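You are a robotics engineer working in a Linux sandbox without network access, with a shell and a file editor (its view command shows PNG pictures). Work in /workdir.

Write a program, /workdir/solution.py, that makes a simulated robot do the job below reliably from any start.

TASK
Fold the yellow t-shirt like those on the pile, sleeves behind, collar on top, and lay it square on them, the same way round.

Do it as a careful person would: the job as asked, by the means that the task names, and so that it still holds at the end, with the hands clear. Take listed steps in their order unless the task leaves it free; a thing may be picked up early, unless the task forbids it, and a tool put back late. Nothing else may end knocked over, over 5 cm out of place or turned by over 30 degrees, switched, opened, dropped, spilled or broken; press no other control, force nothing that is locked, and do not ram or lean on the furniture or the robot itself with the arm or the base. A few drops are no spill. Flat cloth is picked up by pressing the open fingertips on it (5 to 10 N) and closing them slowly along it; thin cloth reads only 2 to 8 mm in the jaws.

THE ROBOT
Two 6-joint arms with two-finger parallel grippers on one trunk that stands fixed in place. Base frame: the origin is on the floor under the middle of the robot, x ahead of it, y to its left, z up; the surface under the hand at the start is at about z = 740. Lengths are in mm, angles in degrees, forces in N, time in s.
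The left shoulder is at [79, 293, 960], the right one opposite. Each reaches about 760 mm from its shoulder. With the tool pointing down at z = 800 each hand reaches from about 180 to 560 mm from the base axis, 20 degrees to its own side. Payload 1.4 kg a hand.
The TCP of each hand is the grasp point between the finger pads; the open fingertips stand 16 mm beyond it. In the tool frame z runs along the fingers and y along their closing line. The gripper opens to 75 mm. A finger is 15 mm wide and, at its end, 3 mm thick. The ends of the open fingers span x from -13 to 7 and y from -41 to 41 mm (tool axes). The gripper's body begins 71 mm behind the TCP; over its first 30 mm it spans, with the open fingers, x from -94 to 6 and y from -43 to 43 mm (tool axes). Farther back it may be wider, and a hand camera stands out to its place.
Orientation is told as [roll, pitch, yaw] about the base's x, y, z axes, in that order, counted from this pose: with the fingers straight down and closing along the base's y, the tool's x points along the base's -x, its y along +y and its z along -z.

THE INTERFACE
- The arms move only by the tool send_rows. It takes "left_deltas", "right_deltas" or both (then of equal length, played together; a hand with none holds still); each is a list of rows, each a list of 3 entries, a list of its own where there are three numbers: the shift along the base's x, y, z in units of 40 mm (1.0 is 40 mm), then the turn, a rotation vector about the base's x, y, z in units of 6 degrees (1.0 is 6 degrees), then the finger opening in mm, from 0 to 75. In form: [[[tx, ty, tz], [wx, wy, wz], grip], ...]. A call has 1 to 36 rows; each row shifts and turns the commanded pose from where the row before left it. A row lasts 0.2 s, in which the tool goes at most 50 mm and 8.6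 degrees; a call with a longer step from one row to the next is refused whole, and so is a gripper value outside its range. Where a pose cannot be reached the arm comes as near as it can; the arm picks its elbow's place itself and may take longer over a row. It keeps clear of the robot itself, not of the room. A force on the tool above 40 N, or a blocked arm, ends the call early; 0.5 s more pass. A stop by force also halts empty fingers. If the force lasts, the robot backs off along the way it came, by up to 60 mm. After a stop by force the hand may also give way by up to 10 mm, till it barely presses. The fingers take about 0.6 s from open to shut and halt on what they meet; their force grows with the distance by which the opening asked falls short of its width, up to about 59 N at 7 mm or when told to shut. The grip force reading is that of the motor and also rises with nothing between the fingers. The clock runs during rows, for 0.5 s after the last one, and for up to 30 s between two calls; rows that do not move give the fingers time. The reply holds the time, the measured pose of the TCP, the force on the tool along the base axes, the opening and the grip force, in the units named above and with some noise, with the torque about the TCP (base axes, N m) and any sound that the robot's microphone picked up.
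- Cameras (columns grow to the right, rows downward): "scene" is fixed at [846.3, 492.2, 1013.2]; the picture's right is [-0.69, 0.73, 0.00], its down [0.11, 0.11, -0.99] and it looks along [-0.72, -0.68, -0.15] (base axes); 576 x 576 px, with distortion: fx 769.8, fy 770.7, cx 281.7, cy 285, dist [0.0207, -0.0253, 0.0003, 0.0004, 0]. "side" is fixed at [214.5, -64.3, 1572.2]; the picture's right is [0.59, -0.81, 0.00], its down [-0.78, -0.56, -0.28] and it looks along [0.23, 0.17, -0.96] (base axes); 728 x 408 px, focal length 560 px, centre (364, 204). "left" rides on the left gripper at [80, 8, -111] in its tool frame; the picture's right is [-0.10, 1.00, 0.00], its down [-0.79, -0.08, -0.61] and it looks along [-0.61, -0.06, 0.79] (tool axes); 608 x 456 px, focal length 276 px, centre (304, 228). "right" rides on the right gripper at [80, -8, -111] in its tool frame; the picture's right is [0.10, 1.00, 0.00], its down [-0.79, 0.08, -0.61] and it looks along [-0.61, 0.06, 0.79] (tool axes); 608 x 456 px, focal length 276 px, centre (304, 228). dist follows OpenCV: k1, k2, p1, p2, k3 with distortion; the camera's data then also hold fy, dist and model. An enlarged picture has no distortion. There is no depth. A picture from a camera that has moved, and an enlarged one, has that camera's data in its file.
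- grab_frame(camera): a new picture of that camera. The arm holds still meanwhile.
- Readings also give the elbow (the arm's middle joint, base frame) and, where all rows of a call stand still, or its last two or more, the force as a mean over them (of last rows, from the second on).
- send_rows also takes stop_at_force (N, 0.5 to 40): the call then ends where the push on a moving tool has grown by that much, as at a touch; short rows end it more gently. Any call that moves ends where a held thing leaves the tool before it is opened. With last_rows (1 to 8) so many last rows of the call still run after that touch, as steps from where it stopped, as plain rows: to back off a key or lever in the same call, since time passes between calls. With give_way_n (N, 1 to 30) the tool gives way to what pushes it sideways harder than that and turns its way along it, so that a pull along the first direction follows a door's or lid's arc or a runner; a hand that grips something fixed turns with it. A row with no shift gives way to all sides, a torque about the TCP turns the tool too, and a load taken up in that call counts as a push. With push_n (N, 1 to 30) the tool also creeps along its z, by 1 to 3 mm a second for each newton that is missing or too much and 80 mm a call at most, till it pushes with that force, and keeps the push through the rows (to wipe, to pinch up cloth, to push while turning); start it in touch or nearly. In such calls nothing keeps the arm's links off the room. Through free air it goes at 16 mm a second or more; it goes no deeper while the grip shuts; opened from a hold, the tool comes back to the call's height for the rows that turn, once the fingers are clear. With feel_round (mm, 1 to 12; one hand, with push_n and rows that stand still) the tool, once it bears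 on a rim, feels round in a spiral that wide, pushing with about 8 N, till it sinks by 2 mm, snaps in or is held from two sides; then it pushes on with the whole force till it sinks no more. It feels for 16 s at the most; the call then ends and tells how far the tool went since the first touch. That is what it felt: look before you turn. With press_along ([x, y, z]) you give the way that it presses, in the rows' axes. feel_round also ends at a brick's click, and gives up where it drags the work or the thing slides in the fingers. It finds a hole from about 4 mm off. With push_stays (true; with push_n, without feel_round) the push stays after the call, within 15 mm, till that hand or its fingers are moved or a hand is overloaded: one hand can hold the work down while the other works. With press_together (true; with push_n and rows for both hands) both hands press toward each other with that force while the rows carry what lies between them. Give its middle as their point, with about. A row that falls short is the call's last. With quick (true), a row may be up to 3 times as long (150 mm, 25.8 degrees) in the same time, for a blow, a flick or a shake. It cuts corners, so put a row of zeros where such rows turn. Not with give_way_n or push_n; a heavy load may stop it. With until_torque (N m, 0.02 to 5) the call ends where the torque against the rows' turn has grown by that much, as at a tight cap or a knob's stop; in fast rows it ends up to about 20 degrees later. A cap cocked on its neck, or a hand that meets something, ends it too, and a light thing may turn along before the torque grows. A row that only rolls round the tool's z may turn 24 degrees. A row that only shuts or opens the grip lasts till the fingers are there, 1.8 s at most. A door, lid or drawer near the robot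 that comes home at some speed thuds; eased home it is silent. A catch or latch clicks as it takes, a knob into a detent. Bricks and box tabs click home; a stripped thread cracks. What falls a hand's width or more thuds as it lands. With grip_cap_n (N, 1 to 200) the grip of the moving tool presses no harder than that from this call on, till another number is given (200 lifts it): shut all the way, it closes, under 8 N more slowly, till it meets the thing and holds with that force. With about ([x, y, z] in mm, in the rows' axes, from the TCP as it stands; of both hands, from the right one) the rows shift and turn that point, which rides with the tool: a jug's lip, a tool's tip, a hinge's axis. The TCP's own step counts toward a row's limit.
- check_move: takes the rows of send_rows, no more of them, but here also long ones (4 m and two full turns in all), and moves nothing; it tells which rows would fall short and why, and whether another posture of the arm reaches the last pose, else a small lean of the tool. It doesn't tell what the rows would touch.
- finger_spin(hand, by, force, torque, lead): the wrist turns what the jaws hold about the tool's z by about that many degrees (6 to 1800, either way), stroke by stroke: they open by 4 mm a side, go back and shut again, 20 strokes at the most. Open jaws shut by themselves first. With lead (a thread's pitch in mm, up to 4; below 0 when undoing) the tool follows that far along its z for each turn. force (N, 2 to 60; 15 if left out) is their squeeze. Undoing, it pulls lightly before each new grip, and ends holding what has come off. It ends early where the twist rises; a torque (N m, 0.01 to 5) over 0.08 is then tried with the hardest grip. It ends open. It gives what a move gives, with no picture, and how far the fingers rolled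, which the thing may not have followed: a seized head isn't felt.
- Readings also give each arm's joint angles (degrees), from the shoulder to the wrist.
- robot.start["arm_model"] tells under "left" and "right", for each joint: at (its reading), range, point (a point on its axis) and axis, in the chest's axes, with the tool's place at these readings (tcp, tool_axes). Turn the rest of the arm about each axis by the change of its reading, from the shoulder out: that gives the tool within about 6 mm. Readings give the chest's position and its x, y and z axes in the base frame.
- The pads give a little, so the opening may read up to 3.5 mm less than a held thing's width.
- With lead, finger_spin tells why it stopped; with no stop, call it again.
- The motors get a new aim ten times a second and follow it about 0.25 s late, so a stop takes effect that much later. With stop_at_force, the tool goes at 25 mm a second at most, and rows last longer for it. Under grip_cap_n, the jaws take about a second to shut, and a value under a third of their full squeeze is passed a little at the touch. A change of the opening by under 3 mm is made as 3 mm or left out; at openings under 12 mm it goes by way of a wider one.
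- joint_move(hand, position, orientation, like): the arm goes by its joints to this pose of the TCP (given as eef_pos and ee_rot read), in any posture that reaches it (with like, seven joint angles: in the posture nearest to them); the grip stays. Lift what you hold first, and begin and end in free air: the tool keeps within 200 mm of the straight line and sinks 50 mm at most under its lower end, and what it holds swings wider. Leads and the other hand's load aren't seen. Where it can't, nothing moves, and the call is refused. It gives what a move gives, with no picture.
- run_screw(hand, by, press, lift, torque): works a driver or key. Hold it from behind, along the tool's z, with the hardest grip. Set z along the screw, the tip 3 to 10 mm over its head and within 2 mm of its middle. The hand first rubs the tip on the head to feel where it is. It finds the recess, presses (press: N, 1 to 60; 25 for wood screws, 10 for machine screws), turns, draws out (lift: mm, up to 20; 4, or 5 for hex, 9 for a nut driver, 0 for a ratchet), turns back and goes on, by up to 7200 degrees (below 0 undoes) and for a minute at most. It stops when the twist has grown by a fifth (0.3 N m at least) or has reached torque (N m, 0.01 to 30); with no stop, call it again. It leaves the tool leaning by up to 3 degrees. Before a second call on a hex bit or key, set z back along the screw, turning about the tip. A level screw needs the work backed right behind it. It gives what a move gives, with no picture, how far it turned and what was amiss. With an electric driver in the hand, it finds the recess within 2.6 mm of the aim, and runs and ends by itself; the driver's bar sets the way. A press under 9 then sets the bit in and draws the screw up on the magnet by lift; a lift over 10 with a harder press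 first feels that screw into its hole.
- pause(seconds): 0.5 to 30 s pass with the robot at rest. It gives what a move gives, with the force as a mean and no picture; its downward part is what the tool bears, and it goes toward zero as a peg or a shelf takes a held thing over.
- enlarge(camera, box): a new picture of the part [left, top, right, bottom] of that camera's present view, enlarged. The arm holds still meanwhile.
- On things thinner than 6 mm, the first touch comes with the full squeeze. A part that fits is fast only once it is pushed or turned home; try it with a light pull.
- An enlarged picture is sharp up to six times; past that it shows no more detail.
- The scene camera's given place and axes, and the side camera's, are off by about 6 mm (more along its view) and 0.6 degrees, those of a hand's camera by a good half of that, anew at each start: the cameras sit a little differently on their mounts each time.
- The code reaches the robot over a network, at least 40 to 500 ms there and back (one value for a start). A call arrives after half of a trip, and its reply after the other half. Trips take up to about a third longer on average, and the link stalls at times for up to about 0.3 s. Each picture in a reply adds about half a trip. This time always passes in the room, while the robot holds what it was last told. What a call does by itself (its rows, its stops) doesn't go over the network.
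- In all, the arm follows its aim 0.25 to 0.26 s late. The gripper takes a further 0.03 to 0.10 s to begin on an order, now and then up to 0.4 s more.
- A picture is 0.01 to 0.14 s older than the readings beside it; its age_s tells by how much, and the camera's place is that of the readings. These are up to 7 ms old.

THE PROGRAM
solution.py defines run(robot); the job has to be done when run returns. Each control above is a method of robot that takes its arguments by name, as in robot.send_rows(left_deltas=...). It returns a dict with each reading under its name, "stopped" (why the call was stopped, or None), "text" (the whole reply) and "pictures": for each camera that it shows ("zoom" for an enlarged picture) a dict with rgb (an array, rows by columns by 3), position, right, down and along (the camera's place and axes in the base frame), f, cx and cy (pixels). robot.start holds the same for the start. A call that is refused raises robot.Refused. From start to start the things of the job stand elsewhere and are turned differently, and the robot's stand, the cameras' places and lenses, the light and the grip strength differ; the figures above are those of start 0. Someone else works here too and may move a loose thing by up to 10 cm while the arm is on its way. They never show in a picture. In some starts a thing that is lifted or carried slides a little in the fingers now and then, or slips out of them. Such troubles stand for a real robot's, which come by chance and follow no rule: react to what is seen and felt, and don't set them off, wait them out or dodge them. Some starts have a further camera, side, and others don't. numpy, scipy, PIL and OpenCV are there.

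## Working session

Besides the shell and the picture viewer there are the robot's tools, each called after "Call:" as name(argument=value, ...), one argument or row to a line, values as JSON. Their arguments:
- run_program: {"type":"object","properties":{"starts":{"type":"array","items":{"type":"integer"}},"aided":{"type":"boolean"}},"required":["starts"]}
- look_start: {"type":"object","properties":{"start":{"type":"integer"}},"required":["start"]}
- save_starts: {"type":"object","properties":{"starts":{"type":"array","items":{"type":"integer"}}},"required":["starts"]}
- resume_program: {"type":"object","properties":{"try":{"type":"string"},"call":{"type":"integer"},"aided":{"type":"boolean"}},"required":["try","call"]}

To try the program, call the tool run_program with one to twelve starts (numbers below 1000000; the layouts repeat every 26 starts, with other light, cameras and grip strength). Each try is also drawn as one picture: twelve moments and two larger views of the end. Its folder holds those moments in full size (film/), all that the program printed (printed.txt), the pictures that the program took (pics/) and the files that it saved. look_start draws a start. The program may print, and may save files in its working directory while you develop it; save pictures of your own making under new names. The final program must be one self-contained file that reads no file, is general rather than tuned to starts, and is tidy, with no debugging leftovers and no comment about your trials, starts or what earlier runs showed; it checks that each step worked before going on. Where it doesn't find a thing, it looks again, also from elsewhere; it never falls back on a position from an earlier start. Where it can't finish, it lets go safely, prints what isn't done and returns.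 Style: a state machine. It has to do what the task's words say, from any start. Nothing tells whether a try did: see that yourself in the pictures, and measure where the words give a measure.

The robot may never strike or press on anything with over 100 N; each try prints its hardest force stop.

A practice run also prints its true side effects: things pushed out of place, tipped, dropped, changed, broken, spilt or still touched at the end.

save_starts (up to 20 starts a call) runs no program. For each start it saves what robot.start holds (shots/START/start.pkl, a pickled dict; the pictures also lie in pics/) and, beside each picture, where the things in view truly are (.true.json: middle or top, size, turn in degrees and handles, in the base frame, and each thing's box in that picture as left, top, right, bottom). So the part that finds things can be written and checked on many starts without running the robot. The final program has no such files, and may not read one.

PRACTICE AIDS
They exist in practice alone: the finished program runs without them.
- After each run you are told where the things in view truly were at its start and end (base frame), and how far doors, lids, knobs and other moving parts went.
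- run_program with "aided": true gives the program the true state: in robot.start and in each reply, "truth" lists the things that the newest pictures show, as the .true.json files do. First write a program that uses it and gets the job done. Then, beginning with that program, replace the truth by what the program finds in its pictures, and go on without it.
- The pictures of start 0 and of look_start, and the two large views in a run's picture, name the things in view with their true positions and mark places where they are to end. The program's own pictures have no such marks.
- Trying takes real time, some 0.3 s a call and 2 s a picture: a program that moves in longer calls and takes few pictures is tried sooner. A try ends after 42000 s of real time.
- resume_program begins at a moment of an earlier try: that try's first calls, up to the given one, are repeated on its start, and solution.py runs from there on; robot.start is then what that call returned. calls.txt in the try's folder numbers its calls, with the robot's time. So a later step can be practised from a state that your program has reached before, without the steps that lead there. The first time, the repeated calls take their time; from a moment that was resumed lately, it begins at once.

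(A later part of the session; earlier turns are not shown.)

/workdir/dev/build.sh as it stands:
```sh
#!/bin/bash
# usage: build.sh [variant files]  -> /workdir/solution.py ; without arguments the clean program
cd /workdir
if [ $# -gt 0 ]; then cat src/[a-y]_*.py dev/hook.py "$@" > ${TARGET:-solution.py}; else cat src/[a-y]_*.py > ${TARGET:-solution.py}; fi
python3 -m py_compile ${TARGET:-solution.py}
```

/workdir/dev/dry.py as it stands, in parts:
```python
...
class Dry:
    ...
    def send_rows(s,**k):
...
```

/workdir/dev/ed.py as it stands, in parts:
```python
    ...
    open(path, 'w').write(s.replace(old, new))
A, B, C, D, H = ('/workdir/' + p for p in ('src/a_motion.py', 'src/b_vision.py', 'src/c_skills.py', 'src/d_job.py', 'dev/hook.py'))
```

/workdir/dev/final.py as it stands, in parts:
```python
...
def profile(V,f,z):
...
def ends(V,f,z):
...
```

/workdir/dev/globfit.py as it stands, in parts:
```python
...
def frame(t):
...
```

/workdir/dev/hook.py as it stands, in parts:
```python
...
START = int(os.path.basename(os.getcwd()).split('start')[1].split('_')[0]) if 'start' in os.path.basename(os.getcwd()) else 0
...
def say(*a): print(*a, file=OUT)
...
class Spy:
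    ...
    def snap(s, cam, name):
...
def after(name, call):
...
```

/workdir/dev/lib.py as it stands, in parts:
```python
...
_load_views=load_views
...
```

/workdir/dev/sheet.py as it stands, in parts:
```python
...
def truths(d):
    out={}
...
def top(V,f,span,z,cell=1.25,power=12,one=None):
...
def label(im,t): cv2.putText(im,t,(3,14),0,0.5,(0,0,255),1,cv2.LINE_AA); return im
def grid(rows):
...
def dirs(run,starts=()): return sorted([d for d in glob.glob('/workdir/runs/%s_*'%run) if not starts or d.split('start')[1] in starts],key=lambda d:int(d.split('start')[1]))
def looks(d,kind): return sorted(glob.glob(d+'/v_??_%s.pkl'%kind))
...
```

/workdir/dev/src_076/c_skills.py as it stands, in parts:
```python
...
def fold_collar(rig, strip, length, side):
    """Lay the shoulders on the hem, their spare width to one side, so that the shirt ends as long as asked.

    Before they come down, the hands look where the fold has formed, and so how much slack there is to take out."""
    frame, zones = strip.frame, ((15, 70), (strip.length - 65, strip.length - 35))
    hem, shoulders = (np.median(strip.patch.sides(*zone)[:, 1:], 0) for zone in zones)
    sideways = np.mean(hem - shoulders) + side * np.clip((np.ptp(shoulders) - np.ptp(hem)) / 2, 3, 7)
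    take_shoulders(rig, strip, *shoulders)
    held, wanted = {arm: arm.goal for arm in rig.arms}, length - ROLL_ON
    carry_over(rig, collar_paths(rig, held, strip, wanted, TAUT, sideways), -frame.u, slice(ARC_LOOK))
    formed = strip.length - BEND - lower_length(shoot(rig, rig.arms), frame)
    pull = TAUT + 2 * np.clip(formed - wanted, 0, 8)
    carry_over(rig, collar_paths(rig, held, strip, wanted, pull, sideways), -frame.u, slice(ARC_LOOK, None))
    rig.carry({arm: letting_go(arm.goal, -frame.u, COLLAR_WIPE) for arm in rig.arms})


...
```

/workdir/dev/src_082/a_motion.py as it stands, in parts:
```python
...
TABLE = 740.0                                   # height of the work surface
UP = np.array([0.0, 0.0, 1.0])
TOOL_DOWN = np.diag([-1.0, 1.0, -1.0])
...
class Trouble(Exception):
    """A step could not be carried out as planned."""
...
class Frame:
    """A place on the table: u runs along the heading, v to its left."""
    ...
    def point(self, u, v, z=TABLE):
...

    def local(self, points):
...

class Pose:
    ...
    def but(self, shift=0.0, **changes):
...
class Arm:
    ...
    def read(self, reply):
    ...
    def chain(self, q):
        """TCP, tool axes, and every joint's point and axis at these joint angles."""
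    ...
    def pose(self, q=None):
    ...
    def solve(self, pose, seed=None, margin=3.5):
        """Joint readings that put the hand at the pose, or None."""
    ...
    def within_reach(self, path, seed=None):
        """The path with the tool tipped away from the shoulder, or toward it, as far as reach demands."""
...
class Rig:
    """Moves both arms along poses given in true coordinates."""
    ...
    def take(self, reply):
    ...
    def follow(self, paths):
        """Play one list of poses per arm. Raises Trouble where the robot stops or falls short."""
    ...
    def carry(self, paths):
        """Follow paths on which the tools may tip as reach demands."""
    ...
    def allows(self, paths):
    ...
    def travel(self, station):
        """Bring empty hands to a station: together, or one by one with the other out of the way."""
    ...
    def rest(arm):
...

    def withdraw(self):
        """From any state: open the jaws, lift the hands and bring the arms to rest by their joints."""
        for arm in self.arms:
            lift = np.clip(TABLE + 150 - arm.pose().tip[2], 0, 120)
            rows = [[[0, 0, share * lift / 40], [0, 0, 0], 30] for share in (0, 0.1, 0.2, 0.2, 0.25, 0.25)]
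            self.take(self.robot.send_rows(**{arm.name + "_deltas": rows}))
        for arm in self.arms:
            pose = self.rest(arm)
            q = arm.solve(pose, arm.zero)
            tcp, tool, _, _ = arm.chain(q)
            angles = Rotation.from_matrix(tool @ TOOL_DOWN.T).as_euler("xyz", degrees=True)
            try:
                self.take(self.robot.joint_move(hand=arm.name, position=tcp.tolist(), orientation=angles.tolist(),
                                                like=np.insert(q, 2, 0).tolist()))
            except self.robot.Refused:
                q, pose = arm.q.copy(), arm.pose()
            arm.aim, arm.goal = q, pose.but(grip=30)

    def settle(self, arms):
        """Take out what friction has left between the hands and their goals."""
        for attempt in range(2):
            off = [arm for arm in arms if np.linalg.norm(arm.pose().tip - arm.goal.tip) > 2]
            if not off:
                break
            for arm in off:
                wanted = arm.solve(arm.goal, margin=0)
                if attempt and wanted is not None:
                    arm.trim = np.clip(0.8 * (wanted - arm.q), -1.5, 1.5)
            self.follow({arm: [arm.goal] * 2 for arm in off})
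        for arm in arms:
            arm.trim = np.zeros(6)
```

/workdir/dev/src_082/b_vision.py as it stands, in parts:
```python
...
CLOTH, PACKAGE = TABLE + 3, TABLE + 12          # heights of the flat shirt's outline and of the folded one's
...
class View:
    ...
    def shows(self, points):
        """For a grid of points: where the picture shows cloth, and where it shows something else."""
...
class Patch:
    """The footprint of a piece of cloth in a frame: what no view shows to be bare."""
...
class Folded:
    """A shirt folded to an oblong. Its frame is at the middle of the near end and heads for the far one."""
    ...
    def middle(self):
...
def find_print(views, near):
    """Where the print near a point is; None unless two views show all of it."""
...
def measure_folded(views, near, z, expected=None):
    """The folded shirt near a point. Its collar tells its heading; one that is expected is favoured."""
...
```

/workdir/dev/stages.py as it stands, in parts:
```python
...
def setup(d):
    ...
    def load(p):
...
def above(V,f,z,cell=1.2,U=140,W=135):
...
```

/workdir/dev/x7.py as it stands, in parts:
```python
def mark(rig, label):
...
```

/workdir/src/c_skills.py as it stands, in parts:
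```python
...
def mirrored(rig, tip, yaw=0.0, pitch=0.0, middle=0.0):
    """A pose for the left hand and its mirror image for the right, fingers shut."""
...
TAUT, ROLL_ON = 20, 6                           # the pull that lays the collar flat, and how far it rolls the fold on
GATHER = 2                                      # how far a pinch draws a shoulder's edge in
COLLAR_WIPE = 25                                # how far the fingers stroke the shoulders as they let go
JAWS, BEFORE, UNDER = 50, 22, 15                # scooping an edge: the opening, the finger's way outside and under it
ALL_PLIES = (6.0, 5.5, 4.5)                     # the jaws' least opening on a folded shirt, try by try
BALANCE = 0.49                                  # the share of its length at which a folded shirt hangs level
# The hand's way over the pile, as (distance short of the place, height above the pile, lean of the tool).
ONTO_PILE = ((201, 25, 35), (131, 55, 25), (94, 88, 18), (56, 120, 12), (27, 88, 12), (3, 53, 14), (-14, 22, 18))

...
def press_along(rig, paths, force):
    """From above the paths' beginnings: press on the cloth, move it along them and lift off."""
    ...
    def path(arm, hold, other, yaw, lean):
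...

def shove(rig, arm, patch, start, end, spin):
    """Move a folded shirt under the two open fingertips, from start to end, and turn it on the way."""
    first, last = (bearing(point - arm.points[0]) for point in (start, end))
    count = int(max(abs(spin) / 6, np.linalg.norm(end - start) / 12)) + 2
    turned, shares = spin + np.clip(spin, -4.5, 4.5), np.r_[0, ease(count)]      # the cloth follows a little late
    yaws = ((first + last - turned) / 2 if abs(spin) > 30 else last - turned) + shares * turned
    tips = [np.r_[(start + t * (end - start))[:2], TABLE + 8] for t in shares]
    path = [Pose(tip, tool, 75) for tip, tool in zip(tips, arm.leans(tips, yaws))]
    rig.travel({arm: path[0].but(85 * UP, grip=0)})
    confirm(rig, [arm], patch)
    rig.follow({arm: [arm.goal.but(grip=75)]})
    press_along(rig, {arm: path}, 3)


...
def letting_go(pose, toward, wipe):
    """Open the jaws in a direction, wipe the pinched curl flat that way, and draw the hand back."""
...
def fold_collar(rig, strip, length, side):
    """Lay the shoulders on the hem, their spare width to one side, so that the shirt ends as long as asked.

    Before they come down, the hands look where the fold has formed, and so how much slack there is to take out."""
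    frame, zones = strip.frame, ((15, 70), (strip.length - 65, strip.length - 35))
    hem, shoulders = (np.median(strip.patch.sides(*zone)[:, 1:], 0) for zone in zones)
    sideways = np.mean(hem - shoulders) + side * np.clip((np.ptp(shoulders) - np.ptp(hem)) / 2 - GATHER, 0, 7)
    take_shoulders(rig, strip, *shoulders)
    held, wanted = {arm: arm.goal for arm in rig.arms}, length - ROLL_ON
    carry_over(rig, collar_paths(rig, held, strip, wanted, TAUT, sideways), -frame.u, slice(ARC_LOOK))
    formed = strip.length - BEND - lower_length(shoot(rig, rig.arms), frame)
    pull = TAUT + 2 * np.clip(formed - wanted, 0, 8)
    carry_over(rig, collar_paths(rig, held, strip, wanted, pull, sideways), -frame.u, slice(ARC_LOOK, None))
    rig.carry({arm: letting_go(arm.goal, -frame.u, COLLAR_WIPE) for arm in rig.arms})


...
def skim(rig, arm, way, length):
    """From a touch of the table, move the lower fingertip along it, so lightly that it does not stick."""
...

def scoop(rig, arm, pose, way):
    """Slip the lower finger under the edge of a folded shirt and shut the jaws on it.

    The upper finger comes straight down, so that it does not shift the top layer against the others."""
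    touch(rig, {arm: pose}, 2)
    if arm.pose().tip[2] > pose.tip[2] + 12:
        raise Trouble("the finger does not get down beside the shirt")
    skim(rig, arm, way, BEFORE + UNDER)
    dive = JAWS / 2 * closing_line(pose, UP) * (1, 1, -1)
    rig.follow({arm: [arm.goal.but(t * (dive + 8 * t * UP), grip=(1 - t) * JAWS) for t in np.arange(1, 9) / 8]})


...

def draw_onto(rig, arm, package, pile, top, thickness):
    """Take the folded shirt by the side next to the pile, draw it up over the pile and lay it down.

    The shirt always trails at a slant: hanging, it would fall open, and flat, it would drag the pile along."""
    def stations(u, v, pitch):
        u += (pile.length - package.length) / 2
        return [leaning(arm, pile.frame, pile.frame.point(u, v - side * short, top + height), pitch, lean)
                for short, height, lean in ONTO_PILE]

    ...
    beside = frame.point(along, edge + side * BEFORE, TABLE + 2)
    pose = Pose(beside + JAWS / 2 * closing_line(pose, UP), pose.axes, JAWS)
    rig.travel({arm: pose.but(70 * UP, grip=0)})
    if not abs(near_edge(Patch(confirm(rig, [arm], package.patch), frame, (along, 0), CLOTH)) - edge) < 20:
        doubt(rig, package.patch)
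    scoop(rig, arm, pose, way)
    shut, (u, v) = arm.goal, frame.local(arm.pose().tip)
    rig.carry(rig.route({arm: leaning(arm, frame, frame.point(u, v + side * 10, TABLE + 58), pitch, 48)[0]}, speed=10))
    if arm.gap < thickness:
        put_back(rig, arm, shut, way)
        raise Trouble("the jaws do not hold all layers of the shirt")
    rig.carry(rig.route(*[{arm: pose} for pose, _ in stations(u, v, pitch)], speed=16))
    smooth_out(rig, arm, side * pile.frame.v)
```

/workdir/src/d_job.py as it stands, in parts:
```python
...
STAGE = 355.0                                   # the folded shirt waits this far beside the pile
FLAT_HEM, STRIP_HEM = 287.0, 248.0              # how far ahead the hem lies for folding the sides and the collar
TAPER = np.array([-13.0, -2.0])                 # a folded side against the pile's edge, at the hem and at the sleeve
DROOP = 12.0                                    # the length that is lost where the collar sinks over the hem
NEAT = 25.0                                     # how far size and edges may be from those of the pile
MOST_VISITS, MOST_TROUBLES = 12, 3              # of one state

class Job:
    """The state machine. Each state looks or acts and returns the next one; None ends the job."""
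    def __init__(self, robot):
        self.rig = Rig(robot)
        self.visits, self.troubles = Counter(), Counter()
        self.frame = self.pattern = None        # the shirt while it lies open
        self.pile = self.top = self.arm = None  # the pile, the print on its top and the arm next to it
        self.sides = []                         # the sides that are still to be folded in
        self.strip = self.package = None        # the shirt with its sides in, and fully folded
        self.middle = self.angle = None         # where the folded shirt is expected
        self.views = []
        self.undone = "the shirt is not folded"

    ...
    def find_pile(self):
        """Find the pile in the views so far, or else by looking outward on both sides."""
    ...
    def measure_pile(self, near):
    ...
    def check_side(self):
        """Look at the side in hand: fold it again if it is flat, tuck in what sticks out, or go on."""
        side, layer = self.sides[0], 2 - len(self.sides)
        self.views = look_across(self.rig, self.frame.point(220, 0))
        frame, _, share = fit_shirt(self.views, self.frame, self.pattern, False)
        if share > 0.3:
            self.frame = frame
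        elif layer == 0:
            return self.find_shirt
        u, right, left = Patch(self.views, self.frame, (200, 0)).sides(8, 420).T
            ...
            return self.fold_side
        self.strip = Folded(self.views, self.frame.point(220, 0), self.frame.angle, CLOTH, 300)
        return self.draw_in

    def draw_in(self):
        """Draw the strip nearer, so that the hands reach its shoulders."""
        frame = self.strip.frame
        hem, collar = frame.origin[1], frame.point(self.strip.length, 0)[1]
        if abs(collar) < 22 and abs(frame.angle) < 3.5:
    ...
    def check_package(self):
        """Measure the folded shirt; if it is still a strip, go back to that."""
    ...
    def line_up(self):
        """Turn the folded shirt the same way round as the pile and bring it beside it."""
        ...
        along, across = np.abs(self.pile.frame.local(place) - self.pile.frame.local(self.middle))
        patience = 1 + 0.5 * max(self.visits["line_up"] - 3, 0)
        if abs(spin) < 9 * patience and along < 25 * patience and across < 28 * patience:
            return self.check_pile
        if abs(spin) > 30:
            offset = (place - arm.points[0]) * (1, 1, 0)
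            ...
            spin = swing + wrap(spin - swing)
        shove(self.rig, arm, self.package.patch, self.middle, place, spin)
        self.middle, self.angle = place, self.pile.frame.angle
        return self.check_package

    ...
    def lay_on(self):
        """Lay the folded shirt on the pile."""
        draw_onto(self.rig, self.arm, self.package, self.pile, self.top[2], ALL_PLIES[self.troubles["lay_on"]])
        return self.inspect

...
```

```bash
cd /workdir && cat dev/x5.py; python3 - <<'EOF'
import sys; sys.path.insert(0,'/workdir/dev')
from stages import *
for d in dirs('081'):
    P,pairs,get=setup(d); V=pairs(P[:2]); print(d[-4:],V[1].arm.errors)
    if d.endswith('3038'): pickle.dump({v.arm.name:(v.arm.errors,v.arm.tones) for v in V},open('/workdir/dev/cal3038.pkl','wb'))
EOF
```

```text
def run(robot):
    spy = Spy(robot); spy.start = {**pickle.load(open('/workdir/shots/%d/start.pkl' % START, 'rb')), **robot.start}
    job = Job(spy); data = pickle.load(open(glob.glob('/workdir/dev/arc*/*_start%d.pkl' % START)[0], 'rb'))
    for name, q, err, tones, *_ in data['strip']: a = getattr(job.rig, name); a.errors, a.tones = err, tones
    job.rig.withdraw(); job.arm = job.rig.right
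    job.measure_pile(np.array(pickle.load(open('/workdir/dev/piles.pkl', 'rb'))[START % 26], float))
    job.middle, job.angle = job.stage(), job.pile.frame.angle; job.check_package()
    job.find_shirt = job.lay_on; job.finish = None
    try: job.run()
    except Exception as e: say(traceback.format_exc()); print('CRASH', repr(e)[:150])
after('skim', lambda r, rig, arm, *a: rig.robot.snap(arm.name, 'skim'))
after('scoop', lambda r, rig, arm, *a: rig.robot.snap(arm.name, 'scoop'))
_smooth2 = smooth_out
def smooth_out(rig, arm, outward):
    say('GAP', arm.gap); rig.robot.snap(arm.name, 'laid'); _smooth2(rig, arm, outward)
3036 [   1.0    0.7    0.0   -2.9   -1.1   -2.7   -0.0    0.2    0.1   -6.1   -3.4   -3.0   -1.8   -1.7   -1.1]
3037 [  -0.7    0.2    0.3   -3.1   -1.7   -1.5    0.1   -0.3   -0.1    3.8    2.7   -0.6   -0.0   -1.5    1.9]
3038 [  -2.4    1.8   -0.1    1.3   -0.5    0.4   -0.2   -0.2    0.1   -4.0   -1.6   -5.3    5.4    2.5    2.6]
3039 [  -0.4    0.9   -0.3    0.3    0.9   -0.2   -0.0   -0.4    0.1   -2.5   -1.6   -1.6    2.3    0.8   -1.5]
3040 [   1.3    0.9   -1.2   -2.8    0.6   -0.9   -0.2   -0.2   -0.0    2.3    0.2   -5.4   -4.0   -0.3    3.4]
3041 [  -0.2    2.8   -1.5    4.0   -0.1    1.7   -0.0    0.5    0.0   -1.8   -0.2   -6.6    0.3   -4.9    2.1]
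3042 [   1.3    1.0   -1.3    2.7    3.5    2.8   -0.1   -0.0    0.0    0.8    0.7   -2.4   -1.6   -2.7   -0.9]
3043 [  -0.6    0.9    0.3    0.2    0.6    3.7   -0.4   -0.2    0.1   -4.3    0.4   -3.2    1.9   -1.9    1.2]
3044 [   1.0    0.6    0.9   -1.2    0.7   -3.4   -0.1   -0.1   -0.2   -9.4    4.4   -1.9   -3.0   -0.5    1.9]
3045 [  -0.5    1.4   -0.4    1.4   -1.1    2.4   -0.3   -0.5    0.1   -5.2   -0.8   -1.7    1.8   -3.1    0.3]
3046 [   1.1    1.3   -0.3   -0.6    0.8    0.4   -0.3    0.1    0.1   -2.4   -1.5   -4.3   -3.0   -3.2    2.0]
3047 [   0.5    0.8   -0.5   -0.4    0.9   -3.1   -0.2    0.4    0.1    1.1   -4.4   -3.5   -1.2   -3.0   -1.2]
```

```bash
cd /workdir && cat > dev/x8.py <<'EOF'

def run(robot):
    spy = Spy(robot); spy.start = {**pickle.load(open('/workdir/shots/%d/start.pkl' % START, 'rb')), **robot.start}
    job = Job(spy)
    for name, (err, tones) in pickle.load(open('/workdir/dev/cal3038.pkl', 'rb')).items(): a = getattr(job.rig, name); a.errors, a.tones = err, tones
    job.rig.withdraw(); job.arm = job.rig.right
    job.measure_pile(np.array([481., -471, 792]))
    job.middle, job.angle = np.array([320., 0, 740]), 180; job.check_package()
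    try: job.line_up(); job.check_package()
    except Exception as e: say(traceback.format_exc()); print('CRASH', repr(e)[:150])
def touched(r, rig, poses, force):
    rig.robot.snap('scene', 'touch_scene'); rig.robot.snap('right', 'touch_right')
after('touch', touched)
_f2 = Rig.follow
def f2(rig, paths):
    _f2(rig, paths)
    if rig.robot.state == 'line_up': say('    tip', rig.right.pose().tip, 'goal', rig.right.goal.tip, rig.right.goal.press, 'aim-q', rig.right.aim - rig.right.q)
Rig.follow = f2
EOF
dev/build.sh dev/x8.py
```

```text
(no output)
```

Call:
resume_program(
  try="081_start3038",
  call=238,
  aided=true,
)

```text
start 3038: the program ran to its end; ended at 340 s after 64 calls; force stops 0; side effects: none; picture: runs/083_start3038/film.png
truly, at the start (base frame, mm): yellow t-shirt middle [418.0, 43.0, 742.0], its own corners (two of the hem, then the upper outer ends) [[196.0, -136.0, 742.0], [178.0, 197.0, 742.0], [519.0, 302.0, 743.0], [547.0, -202.0, 743.0]], the middle of its top edge [621.0, 55.0, 742.0], 100% lying open; folded yellow t-shirt middle [481.0, -471.0, 792.0], turned -107.0 degrees; folded yellow t-shirt middle [482.0, -482.0, 771.0], turned -106.0 degrees; folded yellow t-shirt middle [488.0, -475.0, 750.0], turned -108.0 degrees
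truly, at the end (base frame, mm): yellow t-shirt middle [457.0, -155.0, 754.0], its own corners (two of the hem, then the upper outer ends) [[545.0, -151.0, 752.0], [524.0, -197.0, 756.0], [471.0, -136.0, 749.0], [463.0, -185.0, 756.0]], the middle of its top edge [575.0, -157.0, 742.0], 25% lying open; folded yellow t-shirt middle [481.0, -471.0, 792.0], turned -107.0 degrees; folded yellow t-shirt middle [482.0, -482.0, 771.0], turned -106.0 degrees; folded yellow t-shirt middle [488.0, -475.0, 750.0], turned -108.0 degrees
```

```bash
cd /workdir && sed -n '/STATE line_up/,/STATE check_package/p' runs/083_start3038/out.txt | cut -c1-150; ls runs/083_start3038/*.jpg; python3 - <<'EOF'
import cv2,glob,numpy as np
I=[cv2.imread(p) for p in sorted(glob.glob('/workdir/runs/083_start3038/s_*touch*.jpg'))]
cv2.imwrite('/workdir/dev/v.jpg',np.hstack([I[0][250:550,100:500],I[1][60:360,104:504]]))
EOF
```

```text
STATE line_up call 36 t 306
  #38 send_ t=307.9 r [293.4 -0.4 854.0] [-1.8 0.1 136.8] g0.0 F[0.4 -0.5 0.7]  
    tip [302.8 -12.4 830.0] goal [305.9 -4.1 833.0] 0.0 aim-q [0.7 1.3 -0.2 -1.4 0.4 -0.5]
  #39 pause t=309.0  
MISSING 0.00
  #41 send_ t=310.6 r [293.6 2.2 855.4] [-2.1 0.0 137.4] g74.9 F[-1.6 -4.2 -0.2]  
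    tip [303.3 -9.5 831.1] goal [305.9 -4.1 833.0] 0.0 aim-q [0.5 1.3 -1.8 0.9 0.4 -0.7]
  #42 send_ t=311.8 r [293.7 5.3 792.9] [-2.0 0.1 137.6] g74.9 F[1.1 0.1 1.5]  
    tip [302.6 -8.1 768.6] goal [305.9 -4.1 770.0] 0.0 aim-q [0.3 1.1 0.6 -1.6 0.4 -0.5]
  #43 send_ t=312.8 r [296.7 8.9 793.1] [-3.1 -0.1 137.6] g74.9 F[-2.0 -3.2 1.0]  
    tip [305.6 -4.7 768.4] goal [305.9 -4.1 770.0] 0.0 aim-q [0.2 0.9 -1.3 -0.6 0.4 -0.2]
  #44 send_ t=315.3 r [297.0 11.5 773.3] [-3.7 -0.2 137.6] g74.9 F[-0.7 0.3 4.5]  
    tip [306.3 -1.8 748.4] goal [305.9 -4.1 748.0] 3 aim-q [0.0 2.1 1.0 -0.4 -0.4 0.1]
  #47 send_ t=323.1 r [471.1 -150.7 769.9] [1.3 -0.5 -63.3] g74.9 F[-0.8 1.3 1.8]  
    tip [472.5 -168.8 744.9] goal [480.2 -169.4 748.0] 3 aim-q [-0.5 1.0 0.2 -0.5 0.6 1.6]
  #48 send_ t=324.7 r [477.6 -150.4 828.2] [3.2 -0.8 -64.5] g74.9 F[0.2 -0.1 -2.2]  
    tip [481.3 -168.3 802.7] goal [480.2 -169.4 803.0] 0 aim-q [-0.3 -1.1 -1.2 1.6 0.7 0.6]
STATE check_package call 48 t 325
runs/083_start3038/s_045_touch_scene.jpg
runs/083_start3038/s_046_touch_right.jpg
```

View /workdir/dev/v.jpg

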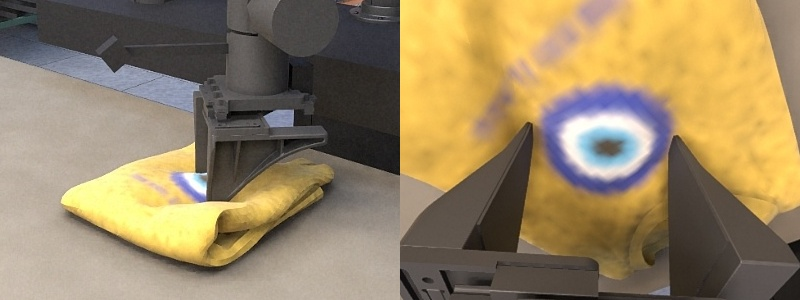

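```bash
cd /workdir && sed -n 183,216p runs/081_start3038/calls.txt | tr '\n' ';'; cat > dev/x9.py <<'EOF'

def run(robot):
    spy = Spy(robot); spy.start = {**pickle.load(open('/workdir/shots/%d/start.pkl' % START, 'rb')), **robot.start}
    job = Job(spy); rig = job.rig
    for name, (err, tones) in pickle.load(open('/workdir/dev/cal3038.pkl', 'rb')).items(): a = getattr(rig, name); a.errors, a.tones = err, tones
    say(robot.start['text'][:900])
    jm = robot.joint_move
    def joint_move(**k):
        try: r = jm(**k); say('joint_move ok', k['hand']); return r
        except robot.Refused as e: say('REFUSED', k['hand'], str(e)[:300]); raise
    spy.joint_move = joint_move
    rig.withdraw()
    rig.travel(mirrored(rig, (380, 150, 850)))
    for a in rig.arms: say('tip', a.pose().tip, 'goal', a.goal.tip, 'aim-q', a.aim - a.q)
EOF
dev/build.sh dev/x9.py
```

```text
183 203.3 s check_move;184 205.9 s send_rows;185 207.1 s pause;186 207.2 s grab_frame;187 207.4 s grab_frame;188 208.3 s send_rows;189 209.5 s send_rows;190 210.6 s send_rows;191 211.7 s send_rows;192 214.1 s send_rows;193 215.1 s send_rows;194 215.9 s send_rows;195 218.8 s send_rows;196 218.9 s check_move;197 223.3 s send_rows;198 224.4 s pause;199 224.5 s grab_frame;200 224.7 s grab_frame;201 225.0 s check_move;202 226.6 s send_rows;203 228.9 s send_rows;204 230.7 s send_rows;205 232.7 s send_rows;206 233.1 s check_move;207 233.2 s check_move;208 235.3 s send_rows;209 236.5 s pause;210 236.6 s grab_frame;211 236.8 s grab_frame;212 237.0 s check_move;213 238.0 s send_rows;214 239.1 s pause;215 239.2 s grab_frame;216 239.4 s grab_frame;
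```

Call:
resume_program(
  try="081_start3038",
  call=203,
)

```text
start 3038: the program ran to its end; ended at 238 s after 6 calls; force stops 0; side effects: none; picture: runs/084_start3038/film.png
truly, at the start (base frame, mm): yellow t-shirt middle [418.0, 43.0, 742.0], its own corners (two of the hem, then the upper outer ends) [[196.0, -136.0, 742.0], [178.0, 197.0, 742.0], [519.0, 302.0, 743.0], [547.0, -202.0, 743.0]], the middle of its top edge [621.0, 55.0, 742.0], 100% lying open; folded yellow t-shirt middle [481.0, -471.0, 792.0], turned -107.0 degrees; folded yellow t-shirt middle [482.0, -482.0, 771.0], turned -106.0 degrees; folded yellow t-shirt middle [488.0, -475.0, 750.0], turned -108.0 degrees
truly, at the end (base frame, mm): yellow t-shirt middle [316.0, -1.0, 756.0], its own corners (two of the hem, then the upper outer ends) [[232.0, -9.0, 750.0], [246.0, 33.0, 756.0], [306.0, -21.0, 748.0], [306.0, 28.0, 764.0]], the middle of its top edge [196.0, -9.0, 742.0], 25% lying open; folded yellow t-shirt middle [481.0, -471.0, 792.0], turned -107.0 degrees; folded yellow t-shirt middle [482.0, -482.0, 771.0], turned -106.0 degrees; folded yellow t-shirt middle [488.0, -475.0, 750.0], turned -108.0 degrees
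```

```bash
cd /workdir && cat $(ls -td runs/*_start3038 | head -1)/out.txt | cut -c1-330
```

```text
clock: 228.9
left_eef_pos: [222.6, 71.1, 778.4]
left_ee_rot: [5.9, -22.7, -80.4]
left_ft_force: [4.9, 1.0, -1.5]
left_wrist_torque: [-0.23, 0.2, -0.24]
left_finger_gap: 23.8
left_gripper_force: 0.2
left_joint angles: [55.8, 11.6, 0.0, 145.6, -0.3, 86.2, -22.6]
left_elbow: [100.8, 240.0, 1219.1]
right_eef_pos: [218.3, -50.8, 776.7]
right_ee_rot: [-11.1, -29.3, 88.4]
right_ft_force: [3.2, -0.3, -1.9]
right_wrist_torque: [0.1, 0.05, 0.04]
right_finger_gap: 23.4
right_gripper_force: 0.1
right_joint angles: [59.1, 11.6, 0.0, 150.6, -13.1, 86.2, -25.3]
right_elbow: [97.0, -237.0, 1218.9]
right hand out of reach, approached as far as the arm can: row 8 (row 8: the arm would meet the robot's body; short by 5.0 mm and 0.0 degrees)
left joints allow a turn about the tool's z of: [0.0, 0.0]
right joints allow a turn about the tool's z of: [10.0, 0.0]
chest position: [-0.0, 0.1, 959.9]
chest axes: [
  #1 send_ t=230.7 l [221.6 61.9 885.7] [6.5 -25.2 -80.4] g29.7 F[0.5 0.0 -1.0]  ['row 6 (row 6: the arm would meet the other arm; short by 7.0 mm and 0.0 degrees)']
  #2 send_ t=232.7 r [218.6 -53.3 886.7] [-11.7 -28.7 88.4] g29.7 F[2.3 -1.1 -5.3]  
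REFUSED left it found no way there; nothing moved
joint_move ok right
  #4 send_ t=237.8 l [359.1 164.5 875.6] [0.8 7.1 1.8] g0.0 F[-2.2 1.6 0.0] r [374.1 -137.8 871.8] [0.8 -3.2 2.9] g0.0 F[-3.2 -2.5 0.5]  
tip [376.8 152.4 849.3] goal [380.0 150.0 850.0] aim-q [-0.1 1.0 -1.2 0.5 0.7 0.9]
tip [381.1 -149.4 849.1] goal [380.0 -150.0 850.0] aim-q [0.4 1.0 -1.0 -0.7 0.4 0.9]
```

```bash
cd /workdir && cat > dev/final3.py <<'EOF'
"""final3.py RUN...: clean runs; outline before the draw-on and at the end, with a sheet (needs shots/START)"""
import sys; sys.path.insert(0,'/workdir/dev')
from final import *
def job3(d):
    P,pairs,get=setup(d); E,B,K=get(P[-4:]),get(P[-9:-5]),get(P[-13:-9]); n=d.split('start')[1]
    near=find_pile(E); mark=find_print(B,np.r_[near[:2],802]); pile=measure_folded(B,mark,mark[2]-5); f=Frame(*pile.middle()[:2],pile.frame.angle)
    pk=measure_folded(K,np.r_[pile.frame.point(pile.length/2,STAGE)[:2],764],PACKAGE,pile.frame.angle); g=Frame(*pk.middle()[:2],pk.frame.angle)
    us,b=profile(K,g,752); _,e=profile(E,f,mark[2]+12); m=np.abs(us)<100
    im=above(E,f,mark[2]+18,1.0,135,125)
    cv2.rectangle(im,(125-93,135-110),(125+93,135+110),(0,0,255),1)
    return [int(n),np.nanmax(b[:,m],1).sum(),*np.nanmax(e[:,m],1),*ends(E,f,mark[2]+10)],[label(above(K,g,758,1.0,135,108),n),im]
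if __name__=='__main__':
    D=[d for r in sys.argv[1:] for d in dirs(r) if 'is not' not in open(d+'/printed.txt').read().split('\n')[-2]]
    R=Pool(2).map(job3,D); A=np.array([r[0] for r in R]); A=np.c_[A,A[:,2]+A[:,3],A[:,4]+A[:,5]]
    fmt='%s before %.0f | R%.0f L%.0f N%.0f F%.0f | end %.0fx%.0f'
    for a in A: print(fmt%(int(a[0]),*a[1:]))
    print(fmt%('mean',*A[:,1:].mean(0)),'(pile R93 L92 N110 F109, 186x219)'); print(fmt%('sd  ',*A[:,1:].std(0)))
    ims=[i for r in R for i in r[1]]; cv2.imwrite('/workdir/dev/v.jpg',grid([ims[k:k+6] for k in range(0,len(ims),6)]),[cv2.IMWRITE_JPEG_QUALITY,88])
EOF
python3 dev/final3.py 081
```

```text
3036 before 169 | R92 L94 N111 F105 | end 186x216
3037 before 184 | R94 L98 N125 F117 | end 193x242
3039 before 188 | R94 L100 N119 F107 | end 194x226
3040 before 185 | R94 L108 N109 F113 | end 203x222
3041 before 177 | R96 L94 N107 F113 | end 191x220
3042 before 183 | R94 L116 N115 F111 | end 210x226
3043 before 177 | R100 L92 N111 F117 | end 192x228
3044 before 180 | R92 L96 N111 F107 | end 189x218
3045 before 179 | R102 L102 N119 F117 | end 203x236
3046 before 187 | R94 L104 N111 F119 | end 198x230
3047 before 176 | R94 L96 N107 F115 | end 190x222
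mean before 180 | R95 L100 N113 F113 | end 195x226 (pile R93 L92 N110 F109, 186x219)
sd   before 5 | R3 L7 N5 F5 | end 7x7
```

View /workdir/dev/v.jpg

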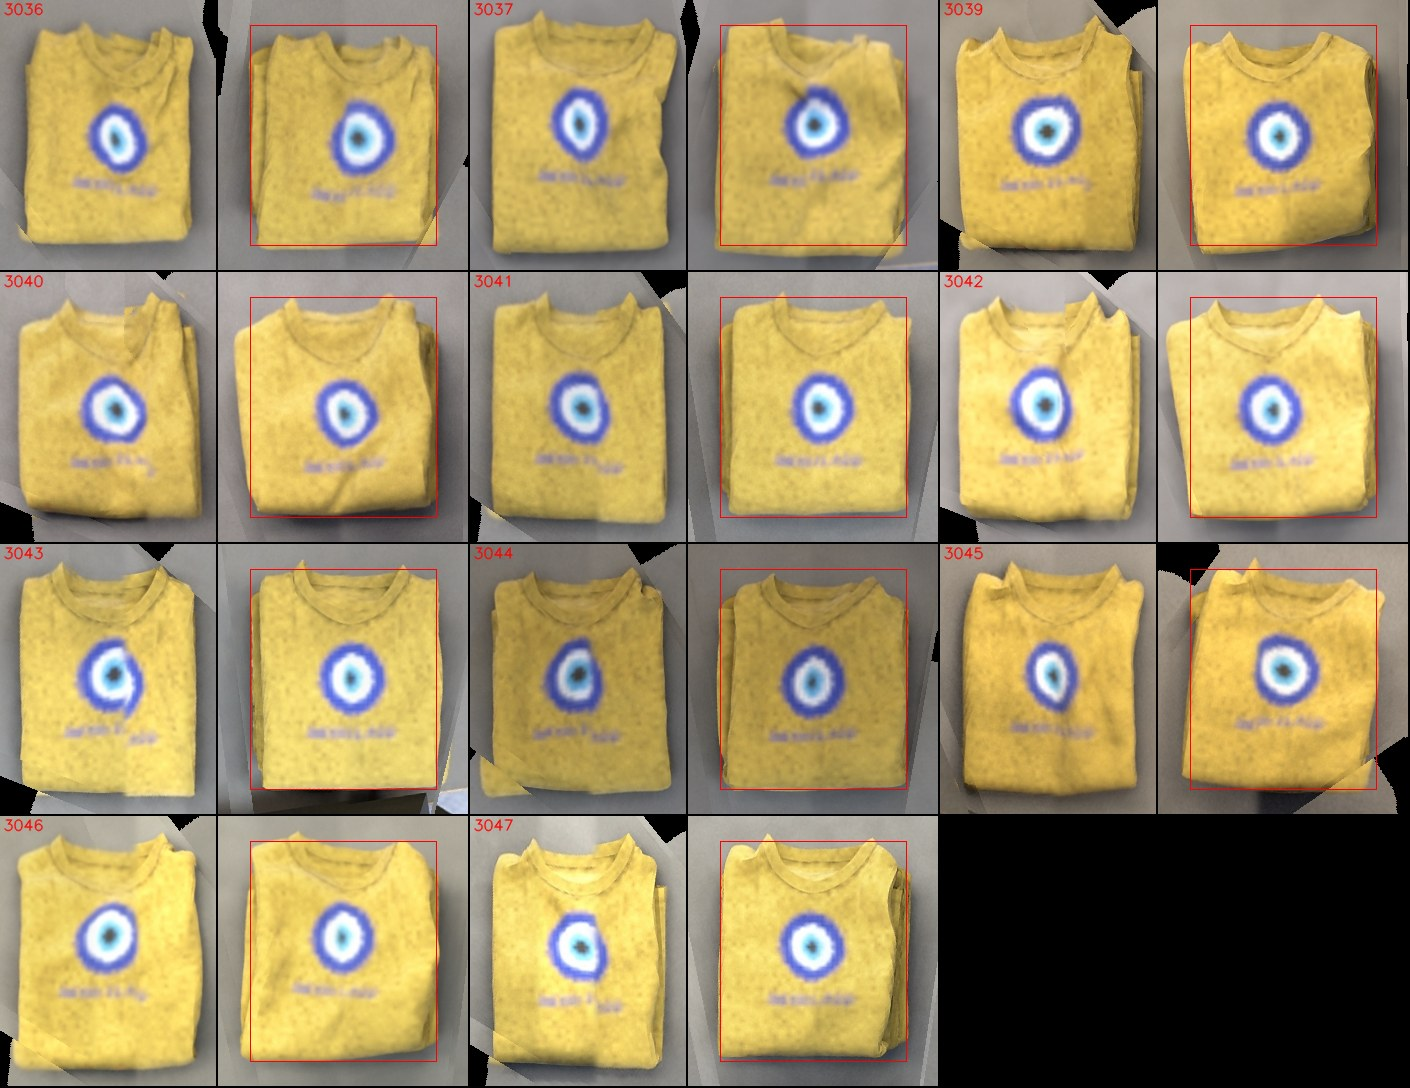

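```bash
cd /workdir && cat > dev/slv.py <<'EOF'
import sys; sys.path.insert(0,'/workdir/dev')
from sheet import *
np.set_printoptions(formatter={'float':lambda v:'%4.0f'%v})
print('sleeve ends, distance past the middle: side1 side2 strip arc let package final')
for d in dirs(sys.argv[1]):
    T=truths(d); S=[k for k in T if 'check_side' in k]; K=[k for k in T if 'check_package' in k][-1]; I=[k for k in T if 'inspect' in k][-1]; out=[]
    for k in (S[0],S[-1],'@strip','@arc','@let',K,I):
        t=T[k]; c=np.array(t['c'],float)
        if k in (K,I): f=Frame(*t['centre'][:2],t['pile'][1]+270)
        else: f=Frame(*t['neck'][:2],0)
        out.append(f.local(c[[3,2]])[:,1]*(1,-1))
    print(d[-4:],'first',np.array(out)[:,0],'second',np.array(out)[1:,1])
EOF
python3 dev/slv.py 080
```

```text
sleeve ends, distance past the middle: side1 side2 strip arc let package final
3050 first [  62   61   60   50   46   44   51] second [  27   28   32   31   30   33]
3051 first [  64   56   56   54   42   45   52] second [  15   16   18   28   22   23]
3052 first [  31   26   26   38   29   36   38] second [  49   50   27   37   30   27]
3053 first [  56   53   59   43   37   33   38] second [  57   55   39   45   42   42]
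3054 first [  61   44   44   44   44   34   42] second [ -15  -15  -13  -15  -12  -19]
3055 first [  56   49   51   47   43   45   55] second [  70   68   52   51   44   41]
3056 first [  25   19   18   23   19   24   21] second [  53   54   38   41   37   36]
3057 first [  68   65   65   55   59   49   49] second [ -30  -30  -34  -42  -31  -35]
3058 first [  64   59   65   60   64   58   62] second [  68   63   69   64   72   68]
3059 first [  54   40   44   42   32   38   38] second [  66   64  -17   -8  -13  -18]
3060 first [  59   49   54   49   40   41   46] second [  36   32   46   53   52   51]
3061 first [  67   62   63   52   30   49   53] second [ -19  -20  -23   -7  -25  -18]
```

```bash
cd /workdir && python3 dev/halves.py 081
```

```text
start | width hem,120,210,300,shoulder | first second
3036 158 162 166 168 170 96 74
3037 166 166 168 168 166 88 78
3038 137 154 168 166 150 72 78
3039 159 164 172 178 180 92 88
3040 148 158 174 176 168 90 78
3041 160 164 168 172 172 89 83
3042 158 162 168 170 172 81 91
3043 158 162 168 170 168 83 85
3044 166 168 176 174 168 79 89
3045 162 168 172 174 170 88 82
3046 162 166 176 180 178 87 91
3047 158 162 166 166 168 85 83
mean [ 157.7  163.0  170.2  171.8  169.2   85.8   83.3]
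sd [   7.7    3.9    3.5    4.4    7.0    6.1    5.4]
```

```bash
cd /workdir && diff -r src dev/src_082 && python3 - <<'EOF'
def sub(path,a,b):
    s=open(path).read(); assert s.count(a)==1,(path,a); open(path,'w').write(s.replace(a,b))
A,C,D='src/a_motion.py','src/c_skills.py','src/d_job.py'
s=open(A).read(); old=s[s.index('    def withdraw(self):'):s.index('    def settle(self')]
sub(A,old,'''    def nudge(self, arm, shift):
        """Shift an open hand without regard to where it is commanded to."""
        rows = [[(share * shift / 40).tolist(), [0, 0, 0], 30] for share in (0, 0.1, 0.2, 0.2, 0.25, 0.25)]
        self.take(self.robot.send_rows(**{arm.name + "_deltas": rows}))
        arm.aim, arm.goal = arm.q.copy(), arm.pose().but(grip=30)

    def homes(self, arm):
        """Bring an arm to rest by its joints, after which its command is known exactly; tells whether it went."""
        pose = self.rest(arm)
        q = arm.solve(pose, arm.zero)
        tcp, tool, _, _ = arm.chain(q)
        angles = Rotation.from_matrix(tool @ TOOL_DOWN.T).as_euler("xyz", degrees=True)
        try:
            self.take(self.robot.joint_move(hand=arm.name, position=tcp.tolist(), orientation=angles.tolist(),
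                                            like=np.insert(q, 2, 0).tolist()))
        except self.robot.Refused:
            return False
        arm.aim, arm.goal = q, pose.but(grip=30)
        return True

    def withdraw(self):
        """From any state: open the jaws, lift the hands and bring the arms to rest, in stages if they are hemmed in."""
        for arm in self.arms:
            self.nudge(arm, np.clip(TABLE + 150 - arm.pose().tip[2], 0, 120) * UP)
        waiting = self.arms
        for _ in range(5):
            waiting = [arm for arm in waiting if not self.homes(arm)]
            for arm in waiting:
                self.nudge(arm, np.clip(self.rest(arm).tip - arm.pose().tip, -60, 60))

''')
sub(D,'TAPER = np.array([-13.0, -2.0])','TAPER = np.array([-12.0, -2.0])')
sub(C,'np.clip((np.ptp(shoulders) - np.ptp(hem)) / 2 - GATHER, 0, 7)','np.clip((np.ptp(shoulders) - np.ptp(hem)) / 2, 3, 7)')
sub(C,"GATHER = 2                                      # how far a pinch draws a shoulder's edge in\n",'')
sub(C,'''    rig.carry({arm: letting_go(arm.goal, -frame.u, COLLAR_WIPE) for arm in rig.arms})
''','''    for share in (1, 0.6, 0.2):                 # of the stroke, as the robot's body leaves room
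        paths = {arm: arm.within_reach(letting_go(arm.goal, -frame.u, share * COLLAR_WIPE)) for arm in rig.arms}
        if rig.allows(paths):
            break
    rig.follow(paths)
''')
sub(C,'ONTO_PILE = ((201, 25, 35), (131, 55, 25), (94, 88, 18), (56, 120, 12), (27, 88, 12), (3, 53, 14), (-14, 22, 18))',
      'ONTO_PILE = ((201, 25, 35), (131, 55, 25), (93, 88, 18), (54, 120, 12), (25, 88, 12), (1, 53, 14), (-16, 22, 18))')
# a re-grip goes deeper and a stuck shirt is pressed harder
sub(C,'''JAWS, BEFORE, UNDER = 50, 22, 15                # scooping an edge: the opening, the finger's way outside and under it
ALL_PLIES = (6.0, 5.5, 4.5)                     # the jaws' least opening on a folded shirt, try by try
''','''JAWS, BEFORE = 50, 22                           # scooping an edge: the opening, and the finger's way outside it
UNDER = (15, 19, 22, 22)                        # its way under the edge, try by try
ALL_PLIES = (6.0, 5.5, 5.0, 4.5)                # the jaws' least opening on a folded shirt, try by try
''')
sub(C,'def scoop(rig, arm, pose, way):','def scoop(rig, arm, pose, way, depth):')
sub(C,'skim(rig, arm, way, BEFORE + UNDER)','skim(rig, arm, way, BEFORE + depth)')
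sub(C,'    scoop(rig, arm, pose, way)\n','    scoop(rig, arm, pose, way, UNDER[attempt])\n')
sub(C,'def draw_onto(rig, arm, package, pile, top, thickness):','def draw_onto(rig, arm, package, pile, top, attempt):')
sub(C,'if arm.gap < thickness:','if arm.gap < ALL_PLIES[attempt]:')
sub(D,'ALL_PLIES[self.troubles["lay_on"]])','self.troubles["lay_on"])')
sub(D,'MOST_VISITS, MOST_TROUBLES = 12, 3 ','MOST_VISITS, MOST_TROUBLES = 14, 4 ')
sub(C,'def shove(rig, arm, patch, start, end, spin):','def shove(rig, arm, patch, start, end, spin, attempt=0):')
sub(C,'press_along(rig, {arm: path}, 3)','press_along(rig, {arm: path}, 3 + attempt)')
sub(D,'''        self.views = []
''','''        self.miss = np.inf                      # how far it was from its place beside the pile, in tolerances
        self.views = []
''')
sub(D,'''        patience = 1 + 0.5 * max(self.visits["line_up"] - 3, 0)
        if abs(spin) < 9 * patience and along < 25 * patience and across < 28 * patience:
            return self.check_pile
''','''        miss = max(abs(spin) / 9, along / 25, across / 28)
        before, self.miss = self.miss, np.inf
        if miss < 1 + 0.5 * max(self.visits["line_up"] - self.troubles["line_up"] - 3, 0):
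            return self.check_pile
        if miss > 3 and abs(miss - before) < 0.05 * miss:
            raise Trouble("the shirt does not follow the fingers")
''')
sub(D,'''        shove(self.rig, arm, self.package.patch, self.middle, place, spin)
        self.middle, self.angle = place, self.pile.frame.angle
''','''        shove(self.rig, arm, self.package.patch, self.middle, place, spin, self.troubles["line_up"])
        self.middle, self.angle, self.miss = place, self.pile.frame.angle, miss
''')
EOF
cat > dev/x9.py <<'EOF'

def run(robot):
    spy = Spy(robot); spy.start = {**pickle.load(open('/workdir/shots/%d/start.pkl' % START, 'rb')), **robot.start}
    job = Job(spy); rig = job.rig
    for name, (err, tones) in pickle.load(open('/workdir/dev/cal3038.pkl', 'rb')).items(): a = getattr(rig, name); a.errors, a.tones = err, tones
    jm = robot.joint_move; count = [0]
    def joint_move(**k):
        try: r = jm(**k); say('joint_move ok', k['hand']); return r
        except robot.Refused as e: say('REFUSED', k['hand'], str(e)[:300]); raise
    spy.joint_move = joint_move
    rig.withdraw(); job.arm = rig.right
    job.measure_pile(np.array([481., -471, 792]))
    job.frame = Frame(STRIP_HEM, 0, 0); job.find_shirt = job.check_strip
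    job.run()
EOF
dev/build.sh dev/x9.py && awk 'length>121' src/*.py | wc -l
```

```text
0
```

Call:
resume_program(
  try="081_start3038",
  call=203,
)

```text
start 3038: the program ran to its end; ended at 321 s after 81 calls; force stops 0; side effects: none; picture: runs/085_start3038/film.png
truly, at the start (base frame, mm): yellow t-shirt middle [418.0, 43.0, 742.0], its own corners (two of the hem, then the upper outer ends) [[196.0, -136.0, 742.0], [178.0, 197.0, 742.0], [519.0, 302.0, 743.0], [547.0, -202.0, 743.0]], the middle of its top edge [621.0, 55.0, 742.0], 100% lying open; folded yellow t-shirt middle [481.0, -471.0, 792.0], turned -107.0 degrees; folded yellow t-shirt middle [482.0, -482.0, 771.0], turned -106.0 degrees; folded yellow t-shirt middle [488.0, -475.0, 750.0], turned -108.0 degrees
truly, at the end (base frame, mm): yellow t-shirt middle [316.0, -1.0, 756.0], its own corners (two of the hem, then the upper outer ends) [[232.0, -9.0, 750.0], [246.0, 33.0, 756.0], [306.0, -21.0, 748.0], [306.0, 28.0, 764.0]], the middle of its top edge [196.0, -9.0, 742.0], 25% lying open; folded yellow t-shirt middle [481.0, -471.0, 792.0], turned -107.0 degrees; folded yellow t-shirt middle [482.0, -482.0, 771.0], turned -106.0 degrees; folded yellow t-shirt middle [488.0, -475.0, 750.0], turned -108.0 degrees
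Trouble in check_strip: the shirt does not look folded
Trouble in check_strip: the shirt does not look folded
Trouble in check_strip: the shirt does not look folded
Trouble in check_strip: the shirt does not look folded
Not done: the shirt is not folded.
```

```bash
cd /workdir && d=$(ls -td runs/*_start3038 | head -1); head -9 $d/out.txt | cut -c1-200; grep -E "^(STATE|TROUBLE|PACKAGE|OVERHANG|MARK|SCOOP)" $d/out.txt | cut -c1-100
```

```text
  #1 send_ t=230.7 l [221.6 61.9 885.7] [6.5 -25.2 -80.4] g29.7 F[0.5 0.0 -1.0]  ['row 6 (row 6: the arm would meet the other arm; short by 7.0 mm and 0.0 degrees)']
  #2 send_ t=232.7 r [218.8 -53.2 886.8] [-11.7 -28.8 88.5] g29.7 F[2.1 -1.0 -4.9]  
REFUSED left it found no way there; nothing moved
REFUSED right it found no way there; nothing moved
  #3 send_ t=234.8 l [277.7 123.3 942.6] [5.7 -23.9 -78.3] g29.7 F[0.5 0.6 -1.4]  
  #4 send_ t=236.6 r [280.3 -97.9 956.8] [-12.2 -31.3 87.6] g29.7 F[-0.3 0.9 -1.7]  
joint_move ok left
joint_move ok right
  #6 send_ t=241.8 r [416.4 -467.7 1008.7] [-7.6 -0.8 59.1] g0.0 F[-3.9 1.8 -2.0]  
STATE check_strip call 20 t 255
TROUBLE check_strip Trouble('the shirt does not look folded')
STATE check_strip call 33 t 273
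TROUBLE check_strip Trouble('the shirt does not look folded')
STATE check_strip call 45 t 288
TROUBLE check_strip Trouble('the shirt does not look folded')
STATE check_strip call 57 t 304
TROUBLE check_strip Trouble('the shirt does not look folded')
```

```bash
cd /workdir && python3 - <<'EOF'
import sys; sys.path.insert(0,'/workdir/dev')
from sheet import *
import lib
rig,V=lib._load_views(looks('/workdir/runs/085_start3038','check_strip')[0])
for name,(e,t) in pickle.load(open('/workdir/dev/cal3038.pkl','rb')).items(): getattr(rig,name).tones=t
f=Frame(468,0,0); p=Patch(V,f,(0,0),CLOTH,((-300,300),(-220,220)))
print(np.median(p.ends(-np.inf,np.inf)[:,1:],0))
c,b=np.any([v.shows(p.points) for v in V],0)
m=np.dstack([c,b,p.mask]).astype(np.uint8)[::-1,::-1]*255
cv2.imwrite('/workdir/dev/v.jpg',grid([[top(V,f,((-300,300),(-220,220)),CLOTH,2),np.ascontiguousarray(m)]]))
EOF
```

```text
[-105.0  -49.0]
```

View /workdir/dev/v.jpg

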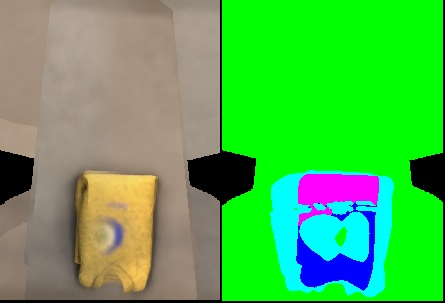

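```bash
cd /workdir && python3 - <<'EOF'
def sub(path,a,b):
    s=open(path).read(); assert s.count(a)==1,(path,a); open(path,'w').write(s.replace(a,b))
sub('src/d_job.py','''        self.strip = Folded(self.views, self.frame.point(220, 0), self.frame.angle, CLOTH, 300)
        if self.strip.length < 1.5 * self.pile.length:
            self.middle, self.angle = self.frame.point(self.pile.length / 2 - 15, 0), self.frame.angle + 180
            return self.check_package
        self.frame = self.strip.frame
        return self.fold_collar
''','''        if Patch(self.views, self.frame, (220, 0)).ends(-np.inf, np.inf)[:, 2].max() > 1.3 * self.pile.length:
            self.strip = Folded(self.views, self.frame.point(220, 0), self.frame.angle, CLOTH, 300)
            if self.strip.length > 1.5 * self.pile.length:
                self.frame = self.strip.frame
                return self.fold_collar
        self.middle, self.angle = self.frame.point(self.pile.length / 2 - 15, 0), self.frame.angle + 180
        return self.check_package
''')
EOF
dev/build.sh dev/x9.py
```

```text
(no output)
```

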